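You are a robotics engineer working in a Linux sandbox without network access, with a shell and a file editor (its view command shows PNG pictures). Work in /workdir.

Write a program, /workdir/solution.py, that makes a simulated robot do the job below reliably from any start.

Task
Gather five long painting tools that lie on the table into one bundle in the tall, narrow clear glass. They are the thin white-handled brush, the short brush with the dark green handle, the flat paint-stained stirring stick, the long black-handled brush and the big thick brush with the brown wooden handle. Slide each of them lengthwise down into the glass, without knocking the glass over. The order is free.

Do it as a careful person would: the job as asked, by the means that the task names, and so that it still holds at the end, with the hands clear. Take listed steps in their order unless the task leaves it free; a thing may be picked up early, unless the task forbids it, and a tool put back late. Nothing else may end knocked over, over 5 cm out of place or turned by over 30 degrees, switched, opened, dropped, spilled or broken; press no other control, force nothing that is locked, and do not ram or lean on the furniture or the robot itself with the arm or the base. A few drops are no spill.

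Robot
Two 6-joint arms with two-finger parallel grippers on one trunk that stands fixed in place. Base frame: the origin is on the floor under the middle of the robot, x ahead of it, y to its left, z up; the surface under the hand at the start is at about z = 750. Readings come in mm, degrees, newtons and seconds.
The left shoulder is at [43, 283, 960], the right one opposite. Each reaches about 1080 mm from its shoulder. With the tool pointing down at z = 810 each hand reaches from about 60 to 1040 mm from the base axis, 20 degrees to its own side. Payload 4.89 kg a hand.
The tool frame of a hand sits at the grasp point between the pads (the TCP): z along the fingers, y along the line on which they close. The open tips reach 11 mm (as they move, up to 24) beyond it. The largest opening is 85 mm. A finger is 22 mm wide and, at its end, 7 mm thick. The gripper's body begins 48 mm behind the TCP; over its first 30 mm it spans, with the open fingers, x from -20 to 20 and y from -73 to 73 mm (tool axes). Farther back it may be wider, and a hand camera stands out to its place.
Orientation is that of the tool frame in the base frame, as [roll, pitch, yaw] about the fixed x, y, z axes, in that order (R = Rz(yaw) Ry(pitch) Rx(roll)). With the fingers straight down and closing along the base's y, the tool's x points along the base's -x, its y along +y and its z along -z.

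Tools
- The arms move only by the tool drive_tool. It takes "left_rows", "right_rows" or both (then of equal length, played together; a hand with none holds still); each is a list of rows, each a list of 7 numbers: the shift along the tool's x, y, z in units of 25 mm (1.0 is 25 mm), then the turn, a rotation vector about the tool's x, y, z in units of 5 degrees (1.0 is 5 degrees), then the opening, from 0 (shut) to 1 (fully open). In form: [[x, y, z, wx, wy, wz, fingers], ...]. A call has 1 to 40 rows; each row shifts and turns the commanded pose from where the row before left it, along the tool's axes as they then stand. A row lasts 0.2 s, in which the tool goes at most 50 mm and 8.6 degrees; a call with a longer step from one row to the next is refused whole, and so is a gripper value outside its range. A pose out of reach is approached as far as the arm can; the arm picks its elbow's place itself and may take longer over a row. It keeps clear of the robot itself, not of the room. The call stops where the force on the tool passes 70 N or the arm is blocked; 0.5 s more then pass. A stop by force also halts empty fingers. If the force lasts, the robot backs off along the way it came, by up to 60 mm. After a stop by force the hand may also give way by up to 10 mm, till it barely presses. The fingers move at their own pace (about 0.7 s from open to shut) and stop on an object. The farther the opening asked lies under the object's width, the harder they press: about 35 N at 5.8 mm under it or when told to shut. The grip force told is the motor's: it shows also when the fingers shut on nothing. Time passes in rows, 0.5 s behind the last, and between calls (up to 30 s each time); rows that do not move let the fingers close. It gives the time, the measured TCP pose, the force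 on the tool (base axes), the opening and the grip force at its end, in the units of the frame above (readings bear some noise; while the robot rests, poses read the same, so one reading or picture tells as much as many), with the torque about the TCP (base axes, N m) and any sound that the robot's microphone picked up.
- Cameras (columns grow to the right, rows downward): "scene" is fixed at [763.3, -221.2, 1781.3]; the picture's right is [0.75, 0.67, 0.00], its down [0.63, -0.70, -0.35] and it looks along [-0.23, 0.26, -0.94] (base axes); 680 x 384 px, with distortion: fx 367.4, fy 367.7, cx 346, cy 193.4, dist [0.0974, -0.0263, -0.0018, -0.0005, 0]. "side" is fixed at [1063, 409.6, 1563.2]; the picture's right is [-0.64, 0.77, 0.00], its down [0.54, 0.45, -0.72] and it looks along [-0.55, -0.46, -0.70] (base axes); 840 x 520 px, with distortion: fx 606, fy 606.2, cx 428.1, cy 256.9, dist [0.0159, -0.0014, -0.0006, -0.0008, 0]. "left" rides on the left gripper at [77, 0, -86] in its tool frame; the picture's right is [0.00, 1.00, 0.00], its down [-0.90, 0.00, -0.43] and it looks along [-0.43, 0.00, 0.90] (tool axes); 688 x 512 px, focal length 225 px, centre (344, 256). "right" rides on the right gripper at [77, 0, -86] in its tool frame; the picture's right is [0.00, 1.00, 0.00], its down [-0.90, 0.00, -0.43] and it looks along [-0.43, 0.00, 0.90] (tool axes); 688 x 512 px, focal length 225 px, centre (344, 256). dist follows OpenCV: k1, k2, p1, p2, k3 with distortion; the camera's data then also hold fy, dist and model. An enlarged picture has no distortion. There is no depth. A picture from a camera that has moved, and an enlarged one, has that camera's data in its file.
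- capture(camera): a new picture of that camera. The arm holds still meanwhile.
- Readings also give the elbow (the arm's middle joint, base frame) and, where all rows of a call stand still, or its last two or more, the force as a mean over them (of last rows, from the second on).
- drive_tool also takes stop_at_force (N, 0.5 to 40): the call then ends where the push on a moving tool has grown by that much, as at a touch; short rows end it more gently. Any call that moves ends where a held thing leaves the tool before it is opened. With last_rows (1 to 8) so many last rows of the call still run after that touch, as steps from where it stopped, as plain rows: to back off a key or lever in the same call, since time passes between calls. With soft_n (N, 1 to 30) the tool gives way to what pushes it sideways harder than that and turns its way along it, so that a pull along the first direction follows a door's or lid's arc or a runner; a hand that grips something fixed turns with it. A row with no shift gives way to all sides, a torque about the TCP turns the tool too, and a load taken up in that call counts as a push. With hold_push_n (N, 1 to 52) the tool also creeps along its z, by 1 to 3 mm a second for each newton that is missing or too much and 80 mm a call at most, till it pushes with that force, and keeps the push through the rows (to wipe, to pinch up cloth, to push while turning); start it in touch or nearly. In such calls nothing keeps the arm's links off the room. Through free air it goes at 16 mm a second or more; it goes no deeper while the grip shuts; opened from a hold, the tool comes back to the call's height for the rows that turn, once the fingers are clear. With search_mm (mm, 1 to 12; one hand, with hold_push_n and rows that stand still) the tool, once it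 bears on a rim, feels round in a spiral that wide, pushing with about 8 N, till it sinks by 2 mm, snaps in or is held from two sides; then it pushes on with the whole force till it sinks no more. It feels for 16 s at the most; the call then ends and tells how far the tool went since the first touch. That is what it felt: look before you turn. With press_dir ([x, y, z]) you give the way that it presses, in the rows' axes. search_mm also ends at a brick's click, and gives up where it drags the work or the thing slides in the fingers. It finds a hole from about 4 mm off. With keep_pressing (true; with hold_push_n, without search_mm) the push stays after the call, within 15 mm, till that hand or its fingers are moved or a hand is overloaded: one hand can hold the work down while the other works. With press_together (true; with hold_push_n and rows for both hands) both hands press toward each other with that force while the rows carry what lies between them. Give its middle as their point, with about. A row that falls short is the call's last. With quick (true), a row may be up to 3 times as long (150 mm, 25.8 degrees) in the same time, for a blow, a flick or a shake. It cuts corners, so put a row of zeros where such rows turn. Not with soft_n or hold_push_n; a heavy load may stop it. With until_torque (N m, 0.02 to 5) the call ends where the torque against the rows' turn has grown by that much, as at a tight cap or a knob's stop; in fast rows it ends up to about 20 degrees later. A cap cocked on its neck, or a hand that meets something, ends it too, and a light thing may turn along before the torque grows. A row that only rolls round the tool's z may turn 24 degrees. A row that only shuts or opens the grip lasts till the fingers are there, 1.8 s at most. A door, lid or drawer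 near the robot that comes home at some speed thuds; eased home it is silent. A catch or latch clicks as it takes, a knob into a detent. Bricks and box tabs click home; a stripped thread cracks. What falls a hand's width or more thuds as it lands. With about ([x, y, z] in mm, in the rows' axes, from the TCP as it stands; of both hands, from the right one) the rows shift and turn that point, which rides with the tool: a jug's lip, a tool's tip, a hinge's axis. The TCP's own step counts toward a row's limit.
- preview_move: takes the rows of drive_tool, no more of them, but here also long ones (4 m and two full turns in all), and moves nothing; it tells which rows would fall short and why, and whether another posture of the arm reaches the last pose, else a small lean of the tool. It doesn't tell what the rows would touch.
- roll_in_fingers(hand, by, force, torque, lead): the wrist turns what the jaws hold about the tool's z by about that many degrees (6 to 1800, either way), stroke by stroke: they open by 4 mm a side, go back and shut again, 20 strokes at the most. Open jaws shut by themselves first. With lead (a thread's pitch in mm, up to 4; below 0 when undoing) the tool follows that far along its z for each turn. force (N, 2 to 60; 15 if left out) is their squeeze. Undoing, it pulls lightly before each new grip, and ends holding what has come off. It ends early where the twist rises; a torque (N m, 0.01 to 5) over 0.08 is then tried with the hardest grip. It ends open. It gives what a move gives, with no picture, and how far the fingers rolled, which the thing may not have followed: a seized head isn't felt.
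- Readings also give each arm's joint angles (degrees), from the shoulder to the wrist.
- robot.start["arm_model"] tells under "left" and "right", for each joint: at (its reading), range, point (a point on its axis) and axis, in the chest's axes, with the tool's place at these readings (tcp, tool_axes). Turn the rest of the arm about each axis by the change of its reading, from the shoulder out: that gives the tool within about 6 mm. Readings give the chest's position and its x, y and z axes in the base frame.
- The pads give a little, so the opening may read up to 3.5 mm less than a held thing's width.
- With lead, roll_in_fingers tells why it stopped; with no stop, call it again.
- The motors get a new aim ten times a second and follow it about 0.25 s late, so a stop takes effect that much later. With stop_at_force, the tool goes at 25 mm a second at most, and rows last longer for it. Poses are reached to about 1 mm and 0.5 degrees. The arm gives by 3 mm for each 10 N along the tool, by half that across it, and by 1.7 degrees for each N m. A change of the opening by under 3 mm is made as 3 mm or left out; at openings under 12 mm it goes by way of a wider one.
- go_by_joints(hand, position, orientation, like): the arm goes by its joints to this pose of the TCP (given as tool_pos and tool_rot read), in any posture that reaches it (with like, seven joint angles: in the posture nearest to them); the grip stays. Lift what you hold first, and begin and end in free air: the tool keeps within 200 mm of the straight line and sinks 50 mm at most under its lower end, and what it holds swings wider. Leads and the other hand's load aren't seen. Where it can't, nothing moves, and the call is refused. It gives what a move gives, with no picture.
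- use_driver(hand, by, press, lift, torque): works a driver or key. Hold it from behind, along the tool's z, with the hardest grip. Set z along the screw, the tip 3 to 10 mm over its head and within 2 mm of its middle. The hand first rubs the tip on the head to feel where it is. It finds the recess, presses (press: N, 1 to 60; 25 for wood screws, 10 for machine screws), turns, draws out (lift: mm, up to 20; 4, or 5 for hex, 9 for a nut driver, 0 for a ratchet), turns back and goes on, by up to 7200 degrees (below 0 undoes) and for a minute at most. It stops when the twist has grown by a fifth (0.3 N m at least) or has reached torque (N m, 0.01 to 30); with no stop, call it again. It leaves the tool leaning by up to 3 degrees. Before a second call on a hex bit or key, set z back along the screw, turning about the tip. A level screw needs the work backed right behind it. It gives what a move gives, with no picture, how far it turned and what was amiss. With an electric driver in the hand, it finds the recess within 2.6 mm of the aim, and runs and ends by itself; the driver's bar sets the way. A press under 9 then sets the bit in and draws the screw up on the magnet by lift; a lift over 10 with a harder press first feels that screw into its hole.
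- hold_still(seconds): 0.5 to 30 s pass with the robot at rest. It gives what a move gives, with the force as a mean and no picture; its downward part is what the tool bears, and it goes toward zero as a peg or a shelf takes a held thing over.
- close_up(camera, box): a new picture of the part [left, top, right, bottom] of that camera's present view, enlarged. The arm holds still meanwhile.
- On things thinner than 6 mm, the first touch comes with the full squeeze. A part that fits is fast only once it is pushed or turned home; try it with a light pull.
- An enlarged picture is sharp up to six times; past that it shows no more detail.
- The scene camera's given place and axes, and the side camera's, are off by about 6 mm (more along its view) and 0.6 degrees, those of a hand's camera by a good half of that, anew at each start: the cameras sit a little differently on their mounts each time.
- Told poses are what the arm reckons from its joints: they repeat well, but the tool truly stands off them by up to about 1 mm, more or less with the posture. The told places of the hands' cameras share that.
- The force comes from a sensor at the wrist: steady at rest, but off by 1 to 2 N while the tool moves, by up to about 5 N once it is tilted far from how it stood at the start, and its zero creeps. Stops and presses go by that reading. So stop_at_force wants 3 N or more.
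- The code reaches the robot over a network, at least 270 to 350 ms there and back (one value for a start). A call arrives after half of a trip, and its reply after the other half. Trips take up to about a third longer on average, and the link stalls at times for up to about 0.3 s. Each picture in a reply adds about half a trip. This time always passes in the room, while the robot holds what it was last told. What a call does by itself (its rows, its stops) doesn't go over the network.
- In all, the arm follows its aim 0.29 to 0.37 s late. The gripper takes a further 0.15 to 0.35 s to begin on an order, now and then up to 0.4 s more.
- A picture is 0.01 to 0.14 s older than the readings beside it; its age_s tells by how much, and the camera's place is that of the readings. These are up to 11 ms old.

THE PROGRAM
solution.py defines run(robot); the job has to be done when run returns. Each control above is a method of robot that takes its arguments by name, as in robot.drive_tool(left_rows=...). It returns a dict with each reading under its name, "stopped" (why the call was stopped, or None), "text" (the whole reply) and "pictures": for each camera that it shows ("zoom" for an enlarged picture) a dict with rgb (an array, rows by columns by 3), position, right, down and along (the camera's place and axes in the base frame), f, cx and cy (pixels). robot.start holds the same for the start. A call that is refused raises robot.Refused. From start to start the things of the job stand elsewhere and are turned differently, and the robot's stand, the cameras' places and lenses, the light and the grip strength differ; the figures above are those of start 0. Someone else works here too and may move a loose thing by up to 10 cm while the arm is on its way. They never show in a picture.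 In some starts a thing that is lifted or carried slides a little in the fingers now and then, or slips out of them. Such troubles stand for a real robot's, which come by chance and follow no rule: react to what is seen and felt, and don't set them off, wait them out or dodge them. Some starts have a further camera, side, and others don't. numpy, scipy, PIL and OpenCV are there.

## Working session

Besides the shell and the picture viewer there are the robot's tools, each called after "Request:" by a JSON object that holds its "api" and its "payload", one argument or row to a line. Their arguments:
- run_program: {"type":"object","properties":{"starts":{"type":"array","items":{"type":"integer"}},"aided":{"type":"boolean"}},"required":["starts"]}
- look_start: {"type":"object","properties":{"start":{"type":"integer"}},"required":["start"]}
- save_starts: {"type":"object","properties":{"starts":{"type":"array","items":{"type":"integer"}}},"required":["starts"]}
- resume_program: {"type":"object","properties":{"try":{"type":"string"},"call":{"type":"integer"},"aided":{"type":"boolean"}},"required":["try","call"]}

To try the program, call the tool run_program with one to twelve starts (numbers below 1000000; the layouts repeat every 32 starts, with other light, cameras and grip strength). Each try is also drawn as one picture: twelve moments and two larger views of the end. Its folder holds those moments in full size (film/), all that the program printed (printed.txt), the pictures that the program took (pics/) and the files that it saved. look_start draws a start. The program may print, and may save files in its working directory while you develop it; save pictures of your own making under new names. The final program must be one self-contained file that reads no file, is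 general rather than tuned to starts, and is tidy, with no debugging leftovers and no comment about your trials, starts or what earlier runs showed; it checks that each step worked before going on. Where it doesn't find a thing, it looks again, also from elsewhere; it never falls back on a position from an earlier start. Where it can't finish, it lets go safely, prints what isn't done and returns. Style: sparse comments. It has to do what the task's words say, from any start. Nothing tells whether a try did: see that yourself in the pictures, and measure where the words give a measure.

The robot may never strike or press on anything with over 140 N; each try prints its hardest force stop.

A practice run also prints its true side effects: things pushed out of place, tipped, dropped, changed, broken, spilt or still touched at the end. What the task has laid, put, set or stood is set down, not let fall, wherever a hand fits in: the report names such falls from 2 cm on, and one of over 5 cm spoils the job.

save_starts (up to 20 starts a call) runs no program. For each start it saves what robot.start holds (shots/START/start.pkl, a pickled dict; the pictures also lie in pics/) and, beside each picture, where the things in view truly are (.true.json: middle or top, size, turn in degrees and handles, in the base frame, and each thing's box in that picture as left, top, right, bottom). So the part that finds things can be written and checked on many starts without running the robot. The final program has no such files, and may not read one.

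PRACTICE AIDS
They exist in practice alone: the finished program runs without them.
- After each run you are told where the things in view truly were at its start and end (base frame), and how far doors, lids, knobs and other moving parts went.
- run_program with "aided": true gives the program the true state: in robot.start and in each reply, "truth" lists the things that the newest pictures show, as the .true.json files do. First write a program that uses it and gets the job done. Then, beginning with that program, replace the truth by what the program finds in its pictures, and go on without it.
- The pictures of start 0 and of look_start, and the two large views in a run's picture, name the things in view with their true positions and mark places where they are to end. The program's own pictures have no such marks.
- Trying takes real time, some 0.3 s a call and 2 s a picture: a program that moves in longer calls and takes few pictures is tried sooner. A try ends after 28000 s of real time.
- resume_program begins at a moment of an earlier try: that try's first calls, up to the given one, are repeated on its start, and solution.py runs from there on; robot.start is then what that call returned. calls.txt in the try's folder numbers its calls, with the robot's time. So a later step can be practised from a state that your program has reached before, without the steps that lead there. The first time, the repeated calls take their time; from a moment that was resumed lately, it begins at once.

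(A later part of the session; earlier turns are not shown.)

```bash
cd /workdir/dev && ls -la && cat build.sh && cat p0_head.py p1_view.py
```

```text
total 140
drwxr-xr-x 2 agent agent  4096 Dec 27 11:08 .
drwxr-xr-x 7 agent agent  4096 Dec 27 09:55 ..
-rwxr-xr-x 1 agent agent   271 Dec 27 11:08 build.sh
-rw-r--r-- 1 agent agent  3350 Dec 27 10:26 cal.pkl
-rw-r--r-- 1 agent agent  1028 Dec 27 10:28 data.py
-rw-r--r-- 1 agent agent  1645 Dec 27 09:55 ex1.py
-rw-r--r-- 1 agent agent  2181 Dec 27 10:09 ex2.py
-rw-r--r-- 1 agent agent  2757 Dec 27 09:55 kin.py
-rw-r--r-- 1 agent agent  1676 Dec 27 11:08 p0_head.py
-rw-r--r-- 1 agent agent  6847 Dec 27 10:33 p1_view.py
-rw-r--r-- 1 agent agent  6850 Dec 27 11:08 p2_find.py
-rw-r--r-- 1 agent agent  5142 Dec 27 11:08 p3_arm.py
-rw-r--r-- 1 agent agent 11705 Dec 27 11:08 p4_plan.py
-rw-r--r-- 1 agent agent 13823 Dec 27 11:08 p5_job.py
-rw-r--r-- 1 agent agent  3102 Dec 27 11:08 shim.py
-rw-r--r-- 1 agent agent   750 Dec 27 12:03 t.py
-rw-r--r-- 1 agent agent   419 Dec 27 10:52 t_bot.py
-rw-r--r-- 1 agent agent  1115 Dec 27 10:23 t_cal.py
-rw-r--r-- 1 agent agent  1280 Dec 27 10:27 t_cal2.py
-rw-r--r-- 1 agent agent   920 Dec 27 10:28 t_col.py
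-rw-r--r-- 1 agent agent  1291 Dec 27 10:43 t_find.py
-rw-r--r-- 1 agent agent  1280 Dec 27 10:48 t_fine.py
-rw-r--r-- 1 agent agent   212 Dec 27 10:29 t_mos.py
-rw-r--r-- 1 agent agent  1813 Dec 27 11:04 t_plan.py
-rw-r--r-- 1 agent agent   248 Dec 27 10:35 t_prof.py
-rw-r--r-- 1 agent agent   667 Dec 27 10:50 t_rim.py
-rw-r--r-- 1 agent agent   589 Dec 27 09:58 util.py
#!/bin/bash
cd /workdir/dev
cat p0_head.py p1_view.py p2_find.py p3_arm.py p4_plan.py p5_job.py > /workdir/solution.py
[ "$1" = dev ] && cat shim.py >> /workdir/solution.py
python -c "import ast;ast.parse(open('/workdir/solution.py').read())"; wc -l /workdir/solution.py
"""Stands five painting tools, handle first, in a tall glass.

One hand picks a tool up near its head and slides it into the glass. The other hand's camera
watches from the side and measures the rim and the way the tool sits in the fingers.
Lengths are in mm, angles in degrees, poses are (position, rotation matrix) in the base frame.
"""
from collections import namedtuple
from functools import lru_cache
from itertools import combinations, product, starmap

import cv2
import numpy as np
from scipy.optimize import least_squares
from scipy.spatial import cKDTree
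from scipy.spatial.distance import cdist
from scipy.spatial.transform import Rotation

X, Y, UP = np.eye(3)
TABLE = 750.0
AREA = (130, 1090, -440, 620)

RIM, RIM_LINE, GLASS_FLOOR = TABLE + 150, TABLE + 147, TABLE + 14
GLASS_OUTER, GLASS_INNER, RIM_RADIUS = 32.0, 28.0, 30.5
BOTTLE_TOP = TABLE + 270

CAMERA_AT = np.array([77.0, 0.0, -86.0])
CAMERA_AXES = np.array([[0, -0.9026, -0.4305], [1, 0, 0], [0, -0.4305, 0.9026]])
FOCAL, WIDTH, HEIGHT, CLEAR_ROWS = 225.3, 688, 512, 282
FINGER_TIP, FINGER_HALF, MAX_OPENING = 24.5, 11.0, 85.0


def unit(v):
    return v / np.linalg.norm(v)


def turn(axis, degrees):
    return Rotation.from_rotvec(np.radians(degrees) * np.asarray(axis, float)).as_matrix()


def heading(degrees):
    return np.array([np.cos(np.radians(degrees)), np.sin(np.radians(degrees)), 0.0])


def bearing(v):
    return np.degrees(np.arctan2(v[1], v[0]))


def wrap(degrees):
    return (degrees + 180) % 360 - 180


def at_height(p, z):
    return np.array([p[0], p[1], z])


def frame(z, x_hint):
    x = unit(x_hint - z * (x_hint @ z))
    return np.column_stack([x, np.cross(z, x), z])


# ---------------------------------------------------------------- pictures

class Camera:
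    """A hand camera's colour balance and its true seat on the mount."""

    def __init__(self):
        self.seat = np.zeros(6)
        self.gain = np.ones(3)


class Shot:
    """Pictures that one camera took from one pose."""

    def __init__(self, camera, pictures):
        self.camera, self.pictures = camera, pictures
        first = pictures[0]
        self.told = (np.array(first["position"], float),
                     np.column_stack([first["right"], first["down"], first["along"]]))

    def pose(self, seat=None):
        seat = self.camera.seat if seat is None else seat
        p, R = self.told
        return p + R @ seat[:3], R @ turn(seat[3:], 1)

    def rays(self, points):
        p, R = self.pose()
        return (points - p) @ R

    def sample(self, points):
        """Colours at a grid of points, with the tablecloth's grey as 1, and where they are seen."""
        ray = self.rays(points).astype(np.float32)
        depth = np.maximum(ray[..., 2], 1)
        u, v = ray[..., 0] / depth, ray[..., 1] / depth
        clear = (depth > 1) & (v < (CLEAR_ROWS - HEIGHT / 2) / FOCAL)
        total = np.full(u.shape, 1e-6, np.float32)
        image = np.dstack([total] * 3)
        for picture in self.pictures:
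            rgb = np.float32(picture["rgb"] * self.camera.gain)
            rgb /= np.clip(np.median(greys(rgb[::4, ::4])), 0.75, 1.3)
            col = np.float32(picture["f"] * u + picture["cx"] - 0.5)
            row = np.float32(picture["f"] * v + picture["cy"] - 0.5)
            border = np.minimum(np.minimum(col, rgb.shape[1] - 1 - col), np.minimum(row, rgb.shape[0] - 1 - row))
            weight = clear * np.maximum(border - 1, 0)
            image += weight[..., None] * cv2.remap(rgb, col, row, cv2.INTER_LINEAR)
            total += weight
        return image / total[..., None], total > 0.5


class Plane:
    """A grid of points in a plane, on which shots are seen true to scale."""

    def __init__(self, centre, half_size, step, across=X, down=Y):
        self.centre, self.half_size, self.across, self.down = centre, np.array(half_size), across, down
        counts = np.int32(self.half_size / step)
        self.pixel = np.column_stack([across, down]) * step
        self.origin = centre - self.pixel @ counts
        self.size = tuple(int(n) for n in 2 * counts + 1)

    @classmethod
    def table(cls, z, step):
        x0, x1, y0, y1 = AREA
        return cls(np.array([(x0 + x1) / 2, (y0 + y1) / 2, z]), ((x1 - x0) / 2, (y1 - y0) / 2), step)

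    def point(self, col, row):
        return self.origin + np.stack([col, row], axis=-1) @ self.pixel.T

    def points(self):
        return self.point(*np.meshgrid(*map(np.arange, self.size)))

    def turned(self, degrees, step):
        c, s, _ = heading(degrees)
        return Plane(self.centre, np.abs([[c, s], [s, c]]) @ self.half_size, step,
                     c * self.across + s * self.down, c * self.down - s * self.across)

    def redraw(self, image, source):
        matrix = np.linalg.pinv(source.pixel) @ np.column_stack([self.pixel, self.origin - source.origin])
        return cv2.warpAffine(image, matrix, self.size, flags=cv2.INTER_LINEAR | cv2.WARP_INVERSE_MAP)


def mosaic(shots, plane):
    points = plane.points()
    image, seen = shots[0].sample(points)
    for shot in shots[1:]:
        more, also = shot.sample(points)
        image[~seen] = more[~seen]
        seen |= also
    return image, seen


def shrink(mask, pixels):
    return cv2.erode(np.uint8(mask), np.ones((2 * pixels + 1,) * 2, np.uint8), borderValue=0) > 0


def blur(image, sigma):
    return cv2.GaussianBlur(image, (0, 0), sigma)


def peak(score):
    """Column and row of a score map's highest point, finer than its grid."""
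    row, col = np.unravel_index(np.argmax(score), score.shape)

    def vertex(line, i):
        if not 0 < i < len(line) - 1:
            return float(i)
        a, b, c = line[i - 1:i + 2]
        return i + (a - c) / (2 * min(a - 2 * b + c, -1e-9))

    return vertex(score[row], col), vertex(score[:, col], row)


def greys(image):
    """The pixels that are neither coloured nor dark."""
    colours = image.reshape(-1, 3).astype(float)
    level = colours.mean(axis=1)
    plain = (np.ptp(colours, axis=1) < 0.2 * level) & (level > 0.6 * np.percentile(level, 80))
    return colours[plain] if plain.mean() > 0.02 else colours


def balance(camera, shot):
    camera.gain = 1 / np.median(np.vstack([greys(p["rgb"][::4, ::4]) for p in shot.pictures]), axis=0)


def tones(image):
    """Lightness, redness and yellowness on a log scale."""
    mix = np.float32([[1 / 3, 1 / 3, 1 / 3], [1, -1, 0], [0.5, 0.5, -1]])
    return cv2.transform(np.log(np.float32(image) + 0.1) - np.float32(np.log(1.1)), mix)


def table_matches(a, b, plane, half=14, reach=13):
    """Spots of the table's pattern, as the rays on which two shots see them."""
    views = []
    for shot in (a, b):
        image, seen = shot.sample(plane.points())
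        grey = tones(image)[..., 0]
        views.append((blur(grey, 1.2) - blur(grey, 8), seen))
    (first, seen_a), (second, seen_b) = views
    usable = shrink(seen_a, half + 4) & shrink(seen_b, half + reach)
    corners = cv2.goodFeaturesToTrack(first, 150, 0.01, 12, mask=np.uint8(usable), blockSize=11)
    pairs = []
    for col, row in [] if corners is None else corners[:, 0].astype(int):
        window = lambda im, r: im[row - r:row + r + 1, col - r:col + r + 1]
        score = cv2.matchTemplate(window(second, half + reach), window(first, half), cv2.TM_CCOEFF_NORMED)
        if score.max() > 0.85:
            dx, dy = peak(score)
            pairs.append((plane.point(col, row), plane.point(col + dx - reach, row + dy - reach)))
    pairs = np.reshape(pairs, (-1, 2, 3))
    return a.rays(pairs[:, 0]), b.rays(pairs[:, 1])


def calibrate(cameras, shots):
    """Finds the seats at which all shots agree on where the table's pattern lies."""
    plane = Plane.table(TABLE, 1.5)
    matches = [(a, b, *table_matches(a, b, plane)) for a, b in combinations(shots, 2)]
    spread = np.tile([3, 3, 3, 0.35, 0.35, 0.35], len(cameras))

    def on_table(shot, rays, seats):
        p, R = shot.pose(seats.reshape(-1, 6)[cameras.index(shot.camera)])
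        d = rays @ R.T
        return p[:2] + d[:, :2] * (TABLE - p[2]) / d[:, 2:]

    def misfit(seats):
        gaps = [on_table(a, ra, seats) - on_table(b, rb, seats) for a, b, ra, rb in matches]
        return np.concatenate([np.vstack(gaps).ravel(), 0.5 * seats / spread])

    seats = np.zeros(len(spread))
    for scale in (3.0, 1.0, 0.5):
        seats = least_squares(misfit, seats, loss="cauchy", f_scale=scale, x_scale=spread).x
    for camera, seat in zip(cameras, seats.reshape(-1, 6)):
        camera.seat = seat
```

```bash
cd /workdir/dev && cat p2_find.py p3_arm.py
```

```text
# ---------------------------------------------------------------- finding things

Part = namedtuple("Part", "length width tone")
Kind = namedtuple("Kind", "name length height tilt grips parts")
Sighting = namedtuple("Sighting", "score foot axis")

METAL = (-0.03, 0.01, 0.05)
# Parts run from the foot of the handle to the head; grips are distances from the foot.
KINDS = [
    Kind("green brush", 122, 3, 30, (106, 100), (
        Part(76, 5.5, (-1.05, -0.39, -0.14)), Part(30, 6, METAL), Part(16, 6, (-0.52, -0.31, -0.2)))),
    Kind("stirring stick", 150, 3, 20, (138, 125, 112), (
        Part(150, 12, (-0.42, 0.38, 0.6)),)),
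    Kind("white brush", 179, 3, 20, (154, 140, 125), (
        Part(40, 5.5, (0.05, -0.02, -0.01)), Part(72, 7, (0, -0.04, -0.03)), Part(44, 6.6, METAL),
        Part(23, 6, (-0.26, -0.16, -0.11)))),
    Kind("black brush", 225, 5, 20, (180, 194, 165, 150, 135), (
        Part(72, 3.7, (-0.68, 0.03, 0.03)), Part(93, 7.5, (-0.85, 0.03, 0.03)), Part(31, 6.5, METAL),
        Part(29, 5, (-0.68, 0.31, 0.63)))),
    Kind("big wooden brush", 247, 6, 20, (200, 216, 180, 160, 140), (
        Part(84, 11, (-0.44, 0.18, 0.29)), Part(84, 14, (-0.49, 0.05, 0.15)), Part(51, 13.5, METAL),
        Part(28, 15, (-0.7, -0.41, -0.26)))),
]
UNSEEN, FOUND, HELD_FOUND, RIM_FOUND = 0.2, 0.44, 0.33, 0.33


def likeness(tone, wanted):
    spread = np.float32([0.5, *(0.13 + 0.35 * np.abs(wanted[1:]))])
    return np.exp(-0.5 * (((tone - np.float32(wanted)) / spread) ** 2).sum(axis=2))


def stripe(tone, gap):
    """How far each pixel stands out, in the same way, from the two that lie `gap` rows away."""
    above = cv2.subtract(tone, np.roll(tone, gap, axis=0))
    below = -np.roll(above, -gap, axis=0)
    dot = lambda a, b: cv2.transform(a * b, np.ones((1, 3), np.float32))
    return np.maximum(dot(above, below), 0) / cv2.sqrt(np.maximum(dot(above, above), dot(below, below)) + 1e-6)


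def match(kind, image, seen, plane, angles, step):
    """The best place and direction of a tool in a plane's image."""
    tone = blur(tones(image), 0.7)
    seen = np.float32(shrink(seen, 3))
    layers = np.dstack([tone, seen] + [likeness(tone, part.tone) * seen for part in kind.parts])
    ends = np.int32(np.cumsum([0, 12] + [part.length for part in kind.parts] + [12]) / step[0] + 0.5)
    gaps = [int((part.width / 2 + 2.3) / step[1] + 0.5) for part in kind.parts]
    faints = [0.1 + 0.1 * float(np.linalg.norm(part.tone)) for part in kind.parts]
    best = Sighting(0.0, plane.centre, plane.across)
    for angle in angles:
        view = plane.turned(angle, step)
        count = view.size[0] - ends[-1]
        if count < 1:
            continue
        turned = cv2.split(view.redraw(layers, plane))
        smooth = cv2.blur(cv2.merge(turned[:3]), (int(10 / step[0]) | 1, 1))
        hidden = UNSEEN * (1 - turned[3])
        stripes = {gap: stripe(smooth, gap) for gap in set(gaps)}
        sums = [np.cumsum(alike * stripes[gap] / (stripes[gap] + faint) + hidden, axis=1)
                for alike, gap, faint in zip(turned[4:], gaps, faints)]
        spans = [s[:, b:b + count] - s[:, a:a + count] for s, a, b in zip([sums[0], *sums, sums[-1]], ends, ends[1:])]
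        score = blur(sum(spans[1:-1]) - spans[0] - spans[-1], 0.8) * step[0] / kind.length
        if score.max() > best.score:
            col, row = peak(score)
            best = Sighting(score.max(), view.point(col + ends[1] + 0.5, row), view.across)
    return best


def refine(kind, view, guess, normal=UP, shift=10, swing=3):
    middle = guess.foot + guess.axis * kind.length / 2
    half_size = (kind.length / 2 + 14 + shift, 12 + shift + kind.length / 2 * np.sin(np.radians(swing)))
    plane = Plane(middle, half_size, 0.5, guess.axis, np.cross(normal, guess.axis))
    return match(kind, *view(plane.points()), plane, np.arange(-swing, swing + 0.1, 0.3), (1, 0.5))


def search(kind, shots, plane):
    rough = match(kind, *mosaic(shots, plane), plane, np.arange(0, 360, 2.5), (5, 1.4))
    return max((refine(kind, shot.sample, rough) for shot in shots), key=lambda found: found.score)


def rim_scores(shot, plane):
    """For each point, how much of a thin dark ring lies round it, and how much of that ring is seen."""
    image, seen = shot.sample(plane.points())
    light, seen = blur(tones(image)[..., 0], 0.6), np.float32(shrink(seen, 5))
    total, share = 0, 0
    for angle in range(0, 360, 10):
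        def at(source, radius):
            ring = Plane(plane.centre + radius * heading(angle), plane.half_size, 1)
            return ring.redraw(source, plane)

        dark = np.maximum(np.minimum(at(light, RIM_RADIUS - 4), at(light, RIM_RADIUS + 4)) - at(light, RIM_RADIUS), 0)
        visible = at(seen, RIM_RADIUS)
        total, share = total + visible * dark / (dark + 0.15) / 36, share + visible / 36
    return total, share


def find_rim(shots, plane):
    scores, shares = zip(*(rim_scores(shot, plane) for shot in shots))
    score = blur(sum(scores), 1) / np.maximum(sum(shares), min(len(shots), 1.5))
    return at_height(plane.point(*peak(score)), RIM) if score.max() > RIM_FOUND else None


def find_bottles(shots):
    """The distance to where all shots see a vivid colour at all heights, as a function of points."""
    vivid = views = 0
    for shot, height in product(shots, (10, 30, 50, 70)):
        image, seen = shot.sample(Plane.table(TABLE + height, 4).points())
        vivid += seen & (np.linalg.norm(tones(image)[..., 1:], axis=2) > 0.55)
        views += seen
    solid = np.uint8((vivid > 0.85 * views) & (views >= 3))
    solid = cv2.morphologyEx(solid, cv2.MORPH_OPEN, cv2.getStructuringElement(cv2.MORPH_ELLIPSE, (11, 11)))
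    distance = 4 * cv2.distanceTransform(1 - solid, cv2.DIST_L2, 5)
    plane = Plane.table(TABLE, 4)

    def distance_at(points):
        col, row = np.clip(np.int32((points - plane.origin)[:, :2] / 4 + 0.5), 0, np.subtract(plane.size, 1)).T
        return distance[row, col]

    return distance_at


def find_held(shot, pose, grip, hand):
    """The tool in the plane between the fingers; `hand` are the points that may hide it."""
    (p, R), kind = pose, grip.kind
    hiding = shot.rays(p + hand @ R.T)
    hiding = cKDTree(hiding / np.linalg.norm(hiding, axis=1, keepdims=True))

    def view(points):
        image, seen = shot.sample(points)
        rays = shot.rays(points)
        reach = np.linalg.norm(rays, axis=2, keepdims=True)
        return image, seen & np.isinf(hiding.query(rays / reach, distance_upper_bound=5 / np.median(reach))[0])

    axis = R @ grip.axis
    plane = Plane(p + R @ grip.foot + axis * kind.length / 2, (kind.length / 2 + 70, 0.6 * kind.length), 0.8,
                  axis, np.cross(R[:, 1], axis))
    rough = match(kind, *view(plane.points()), plane, np.arange(-50, 51, 2), (3, 1))
    return refine(kind, view, rough, R[:, 1])


# ---------------------------------------------------------------- arms

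Pose = namedtuple("Pose", "p R")
PARKED = np.array([-25.0, -10, 90, 80, 90, 0])


@lru_cache
def hand_points(opening):
    """Points that fill the fingers, their linkage and the camera, in the tool frame."""
    points = []
    for z in np.arange(FINGER_TIP, -90, -5):
        thick = np.interp(z, [-20, -13], [20, FINGER_HALF])
        wide = np.interp(z, [-65, -20, -13, 17, 20], [67, *(opening / 2 + np.array([27, 12.5, 12.5, 6.5]))])
        points += product(np.linspace(-thick, thick, 5), np.linspace(-wide, wide, 13), [z])
    points += product((-55, -43, -31, 44, 55, 66, 77, 88, 99), (-15, -5, 5, 15), (-118, -106, -94, -82))
    return np.array(points)


class Arm:
    """Kinematics, shape and present state of one arm."""

    def __init__(self, name, start):
        model = start["arm_model"][name]
        points, axes = np.array(model["point"]), np.array(model["axis"])
        in_plane = lambda v: np.linalg.norm(np.cross(v, axes[1]))
        self.name, self.side, self.camera = name, -axes[0][2], Camera()
        self.base = points[0] + start["chest position"]
        self.upper, self.fore = in_plane(points[3] - points[1]), in_plane(points[4] - points[3])
        self.offset = (points[5] - points[0]) @ axes[1]
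        self.neck = (points[6] - points[5]) @ axes[5] * self.side
        self.hand = (points[5] - model["tcp"]) @ axes[6] * self.side
        self.limits = np.array([(-120, 120), (-60, 90), (18, 152), (-55, 235), (22, 158), (-168, 168)])
        self.opening, self.grip = MAX_OPENING, None
        self.read(start)
        self.aim = self.pose

    def read(self, reply):
        told = lambda key: np.array(reply[f"{self.name}_{key}"], float)
        self.pose = Pose(told("tool_pos"), Rotation.from_euler("xyz", told("tool_rot"), degrees=True).as_matrix())
        self.q, self.width = np.delete(told("joint angles"), 2), float(told("gripper_width"))

    def shape(self, q):
        """The tool's pose at these joint angles, and spheres (centre, radius) that cover the arm."""
        out = heading(-self.side * q[0])
        n = np.cross(UP, out)
        along = lambda degrees: np.sin(np.radians(degrees)) * out + np.cos(np.radians(degrees)) * UP
        pitch = q[1] + q[2] - q[3]
        elbow = self.base + self.upper * along(q[1])
        first = elbow + self.fore * along(q[1] + q[2])
        second = first + self.offset * n
        neck = along(pitch + 90)
        third = second + self.neck * neck
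        R = (turn(self.side * neck, q[4] - 90) @ turn(n, pitch) @ np.column_stack([-out, n, -UP])
             @ turn(UP, -self.side * q[5]))
        p, z = third + self.hand * R[:, 2], R[:, 2]
        links = [(self.base + self.offset * n, elbow + self.offset * n, 66, 6), (elbow, first, 52, 7),
                 (first, second, 48, 3), (second - 20 * neck, third, 48, 3), (third - 20 * z, p - 125 * z, 46, 4)]
        spheres = [np.c_[np.linspace(a, b, count), np.full(count, radius)] for a, b, radius, count in links]
        return Pose(p, R), np.vstack(spheres)

    def joints(self, pose):
        """The joint angles for a pose with the elbow up, or None where it is out of easy reach."""
        p, R = pose
        z = R[:, 2]
        wrist = p - self.hand * z - self.base
        if np.hypot(*wrist[:2]) < abs(self.offset) + 20:
            return None
        swing = bearing(wrist) - np.degrees(np.arcsin(self.offset / np.hypot(*wrist[:2])))
        out, n = heading(swing), heading(swing + 90)
        pitch = np.arctan2(-z @ out, -z[2])
        neck = np.cos(pitch) * out - np.sin(pitch) * UP
        r, h = (wrist - self.neck * neck) @ np.column_stack([out, UP])
        cosine = (r * r + h * h - self.upper**2 - self.fore**2) / (2 * self.upper * self.fore)
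        bend = np.arccos(np.clip(cosine, -1, 1))
        lift = np.arctan2(r, h) - np.arctan2(self.fore * np.sin(bend), self.upper + self.fore * cosine)
        tilt, roll = np.arcsin(np.clip(z @ n, -1, 1)), np.arctan2(neck @ R[:, 1], -neck @ R[:, 0])
        q = np.degrees([-self.side * np.radians(swing), lift, bend, lift + bend - pitch,
                        np.pi / 2 + self.side * tilt, -self.side * roll])
        return q if np.all((self.limits[:, 0] < q) & (q < self.limits[:, 1])) else None


def raised(q, degrees):
    """The same posture, swung up and back about the shoulder."""
    return q - degrees * np.array([0, 1, 0, 1, 0, 0])


def shifted(pose, by):
    return Pose(pose.p + by, pose.R)


def camera_pose(eye, forward, side):
    """The tool pose that has the camera at `eye`, on that side of fingers that point forward."""
    R = frame(unit(forward), side)
    return Pose(eye - R @ CAMERA_AT, R)


def turn_between(a, b):
    return Rotation.from_matrix(a.R.T @ b.R).as_rotvec(degrees=True)


def rows_between(a, b, opening, step):
    shift, rotation = b.p - a.p, turn_between(a, b)
    count = int(max(np.linalg.norm(shift) / step, np.linalg.norm(rotation) / 7)) + 1
    return [[*(a.R @ turn(rotation, i / count)).T @ shift / count / 25, *rotation / count / 5, opening / MAX_OPENING]
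            for i in range(count)]
```

```bash
cd /workdir/dev && cat p4_plan.py
```

```text
# ---------------------------------------------------------------- planning

# A grip is a tool's foot and axis in the frame of the hand that holds it.
Grip = namedtuple("Grip", "kind foot axis")
Pick = namedtuple("Pick", "arm reach tilt roll flip")
Insertion = namedtuple("Insertion", "way above entry inside seated")
Plan = namedtuple("Plan", "cost seen pick spot")
NO_PLAN = Plan(np.inf, None, None, None)
ENTRY, LOOK_HEIGHT, BACK_OFF, AWKWARD = 16.0, 100.0, 60.0, 14.0


def cheapest(*options):
    return min(options, key=lambda option: option[0])


def axis_points(kind, placed, count=20):
    return placed.foot + np.outer(np.linspace(0, kind.length, count), placed.axis)


def opening_for(kind):
    return 1.4 * max(part.width for part in kind.parts[:3]) + 9


def grasp_pose(kind, pick, seen):
    """Fingertips on the table round the tool; the hand tilts towards its head and rolls aside."""
    roll = 2.1 * kind.height * pick.roll
    up = turn(seen.axis, roll) @ UP
    c, s, _ = heading(pick.tilt)
    z, x = -c * up - s * seen.axis, s * up - c * seen.axis
    depth = kind.height - (opening_for(kind) / 2 + 6.5) * abs(heading(roll)[1])
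    corner = at_height(seen.foot, TABLE + kind.height) + pick.reach * seen.axis - depth * up
    return Pose(corner - FINGER_TIP * z + FINGER_HALF * np.sign(pick.tilt) * x, frame(z, pick.flip * x))


def grip_of(kind, seen, pose):
    return Grip(kind, (seen.foot - pose.p) @ pose.R, seen.axis @ pose.R)


def standing_pose(grip, foot, way, lean):
    """The hand's pose that stands the held tool on `foot`, leaning away from the hand."""
    c, s, _ = heading(lean)
    R = frame(c * UP + s * way, way) @ frame(grip.axis, np.eye(3)[2]).T
    return Pose(foot - R @ grip.foot, R)


def sphere_gap(a, b):
    return (cdist(a[:, :3], b[:, :3]) - a[:, 3:] - b[:, 3]).min()


class Scene:
    """What is known of the table, and the moves that fit in."""

    def __init__(self, arms):
        self.arms, self.glass = arms, None
        self.bottles = lambda points: np.zeros(len(points))
        self.lying, self.gathered, self.lean, self.work_area = {}, [], None, []

    def other(self, arm):
        return self.arms[arm is self.arms[0]]

    def top(self):
        return max([RIM] + [GLASS_FLOOR + kind.length for kind in self.gathered])

    def body(self, arm, q, opening, grip=None):
        """Spheres for the arm's links, and for its hand with what it holds."""
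        (p, R), links = arm.shape(q)
        hand = np.pad(hand_points(round(opening)), ((0, 0), (0, 1)))
        if grip:
            hand = np.vstack([hand, np.c_[axis_points(grip.kind, grip, 60), np.full(60, 7)]])
        return links, np.c_[p + hand[:, :3] @ R.T, hand[:, 3]]

    def apart(self, arm, q, other_q, grip=None):
        """The gap between the arms."""
        return sphere_gap(*(np.vstack([links, hand[::-12] + [0, 0, 0, 15]]) for links, hand in
                            (self.body(arm, q, 50, grip), self.body(self.other(arm), other_q, 50))))

    def clearance(self, arm, q, opening, grip=None, at_mouth=False):
        """The least gap from the hand to its own arm, and from both to the things on the table."""
        if q is None:
            return -np.inf
        links, hand = self.body(arm, q, opening, grip)
        points, radii = np.vstack([links, hand])[:, :3], np.r_[links[:, 3], hand[:, 3]]
        gap = lambda aside, top: (np.hypot(np.maximum(aside, 0), np.maximum(points[:, 2] - top, 0)) - radii).min()
        gaps = [4 * (links[:, 2] - links[:, 3] - TABLE - 50).min(), 4 * (sphere_gap(links[:13], hand[::-6]) - 10),
                gap(self.bottles(points) - 12 * (1 + (points[:, 2] > TABLE + 200)), BOTTLE_TOP)]
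        if self.glass is not None:
            off = np.hypot(*(points - self.glass)[:, :2].T)
            gaps.append(gap(np.maximum(off - GLASS_OUTER, (GLASS_INNER - off) * at_mouth), RIM))
            if self.top() > RIM + 20 and not at_mouth:
                gaps.append(gap(off - GLASS_OUTER - 0.3 * np.clip(points[:, 2] - RIM, 0, 100), self.top()))
        return min(gaps)

    def tool_gap(self, kind, points):
        others = [axis_points(other, seen, 80) for other, seen in self.lying.items() if other is not kind]
        return cdist(points, np.vstack(others)).min() if others else np.inf

    def insertion(self, arm, grip, way):
        """Poses that take the foot down the near side of the glass as far as the fingers allow."""
        u = heading(way)
        foot = lambda z: at_height(self.glass - ENTRY * u, z)
        fits = lambda pose: self.clearance(arm, arm.joints(pose), opening_for(grip.kind), at_mouth=True) > 3.5
        upright = [standing_pose(grip, foot(z), u, 0) for z in (self.top() + 50, RIM + 20, RIM - 30)]
        if all(map(fits, upright)):
            for z in np.arange(GLASS_FLOOR + 10, RIM - 50, 2):
                lean = min(20, np.degrees(np.arctan2(ENTRY + 20 - 4 * len(self.gathered), RIM - z)))
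                seated = standing_pose(grip, foot(z), u, lean)
                if fits(seated) and fits(shifted(seated, -BACK_OFF * seated.R[:, 2])):
                    return Insertion(way, *upright, seated)
        return None

    def best_insertion(self, arm, grip):
        """The cost and poses of the insertion that is easiest and keeps the bundle together."""
        straight = bearing(self.glass - arm.base)
        wanted = straight / 2 if self.lean is None else self.lean
        best = (np.inf, None)
        for way in wanted + np.array(sorted(range(-90, 91, 10), key=abs)):
            cost = abs(way - wanted) / 15 + max(0, abs(wrap(way - straight)) - 35) / 10
            if cost < best[0] and (insertion := self.insertion(arm, grip, way)):
                fall = insertion.seated.p[2] + insertion.seated.R[2] @ grip.foot - GLASS_FLOOR
                cost += max(0, fall - 15) / 10 + 20 * (fall > 45)
                if cost < best[0] and self.viewpoints(self.other(arm), insertion[1:], way):
                    best = (cost, insertion)
        return best

    def grasp_cost(self, kind, seen, pick):
        pose, arm, opening = grasp_pose(kind, pick, seen), pick.arm, opening_for(kind)
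        qs = [arm.joints(shifted(pose, h * UP)) for h in (0, LOOK_HEIGHT / 2, LOOK_HEIGHT)]
        room = min(self.clearance(arm, q, opening) for q in qs)
        if room < 6 or self.apart(arm, qs[0], PARKED) < 40:
            return np.inf
        crowding = max(0, 8 - self.tool_gap(kind, pose.p + hand_points(round(opening))[:260] @ pose.R.T))
        return max(0, 35 - room) / 4 + crowding + max(0, 50 - qs[-1][2]) / 10 + (pick.flip < 0) + 3 * abs(pick.roll)

    def direct_plan(self, kind, seen, tried=()):
        """The grasp with which the tool goes straight into the glass."""
        ends = [seen] + [Sighting(seen.score, seen.foot + kind.length * seen.axis, -seen.axis)] * (len(kind.parts) == 1)
        plans = [Plan(self.grasp_cost(kind, end, pick) + abs(kind.grips[0] - pick.reach) / 12
                      + abs(pick.tilt - kind.tilt) / 8 + 3 * tried.count(pick), end, pick, None)
                 for end in ends for pick in starmap(Pick, product(self.arms, kind.grips, (30, 20, 10, 0), (0, 1, -1), (1, -1)))]
        best = NO_PLAN
        for plan in sorted(plans, key=lambda plan: plan.cost):
            if plan.cost < best.cost:
                grip = grip_of(kind, plan.seen, grasp_pose(kind, plan.pick, plan.seen))
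                best = cheapest(best, plan._replace(cost=plan.cost + self.best_insertion(plan.pick.arm, grip)[0]))
        return best

    def free_spots(self, kind):
        """Places for a tool among those where the tools lay, the roomiest first."""
        hull, spots = cv2.convexHull(np.float32(self.work_area)[:, :2].copy()), []
        middle = at_height(np.mean(self.work_area, axis=0), TABLE + kind.height)
        for dx, dy, angle in product(range(-150, 151, 50), range(-200, 201, 50), range(0, 360, 30)):
            spot = Sighting(1.0, middle + [dx, dy, 0] - heading(angle) * kind.length / 2, heading(angle))
            line = axis_points(kind, spot)
            inside = min(cv2.pointPolygonTest(hull, tuple(end[:2]), True) for end in line[[0, -1]])
            room = min(np.hypot(*(line - self.glass)[:, :2].T).min() - 90, self.tool_gap(kind, line) - 30)
            if room > 0:
                spots.append((np.hypot(dx, dy) / 10 - min(room, 60) - 2 * min(inside, 0), spot))
        return [spot for _, spot in sorted(spots, key=lambda s: s[0])]

    def detour_plan(self, kind, seen, tried=()):
        """Any grasp, and a spot to lay the tool on from which it goes in well."""
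        picks = starmap(Pick, product(self.arms, np.arange(15, kind.grips[0], 20), (0, 20, -20, 35, -35), (0, 1, -1), (1, -1)))
        plans = [Plan(self.grasp_cost(kind, seen, pick) + abs(pick.reach - 0.55 * kind.length) / 25
                      + abs(pick.tilt) / 15 + 3 * tried.count(pick), seen, pick, None) for pick in picks]
        plans = sorted((plan for plan in plans if plan.cost < np.inf), key=lambda plan: plan.cost)
        for plan, spot in product(plans[:6], self.free_spots(kind)[:80] if plans else []):
            if self.grasp_cost(kind, spot, plan.pick) < 2 and self.direct_plan(kind, spot).cost < AWKWARD - 4:
                return plan._replace(cost=plan.cost + AWKWARD - 4, spot=spot)
        return NO_PLAN

    def plan(self, kind, tried=()):
        plan = self.direct_plan(kind, self.lying[kind], tried)
        return plan if plan.cost < AWKWARD else cheapest(plan, self.detour_plan(kind, self.lying[kind], tried))

    def route(self, arm, goal):
        """Joint angles that lead to the goal, high over the table and clear of the other arm."""
        best, other, grip = (np.inf, None), self.other(arm), arm.grip
        ups = [[raised(arm.q, a), raised(goal, b)] for a, b in product((0, 12, 28), repeat=2)]
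        for vias in ups + [[raised(arm.q, 20), PARKED, raised(goal, 20)]]:
            corners = [arm.q, *vias, goal]
            path = np.vstack([np.linspace(a, b, int(np.abs((b - a) * [2, 2, 2, 1, 1, 1]).max() / 5) + 2)[1:]
                              for a, b in zip(corners, corners[1:]) if np.any(a != b)] or [goal])
            if len(path) >= best[0]:
                continue
            gaps = np.array([min(self.clearance(arm, q, arm.opening, grip), 3 * (self.apart(arm, q, other.q, grip) - 25))
                             for q in [arm.q, *path]])
            if gaps.min() >= min(20, gaps[0] - 3, max(gaps[-1] - 3, 0)):
                best = cheapest(best, (len(path) + np.maximum(120 - gaps, 0).sum() / 20, path))
        return best[1]

    def viewpoints(self, watcher, poses, way=None):
        """Postures from which the glass is seen past the other arm in these poses, the best first."""
        worker, found = self.other(watcher), []
        busy = [worker.joints(pose) for pose in poses]
        links = np.vstack([worker.shape(q)[1] for q in busy])
        for angle, (aside, high) in product(range(0, 360, 15), ((300, 330), (380, 400), (220, 330))):
            side_on = 1 if way is None else abs(heading(angle - way)[1])
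            eye = self.glass + aside * heading(angle) + high * UP
            q = watcher.joints(camera_pose(eye, self.glass + 70 * UP - eye, watcher.base - eye))
            if q is None or side_on < 0.55 or min(self.apart(worker, b, q) for b in busy) < 45:
                continue
            hidden = max(0, 50 - sphere_gap(np.c_[np.linspace(eye, self.glass, 12), np.zeros(12)], links))
            found.append((6 * (1 - side_on) + hidden / 10 + abs(aside - 300) / 100
                          + min(1.5, np.abs(q - watcher.q).max() / 5) + abs(q[4] - 90) / 60, q))
        return [q for _, q in sorted(found, key=lambda f: f[0])]
```

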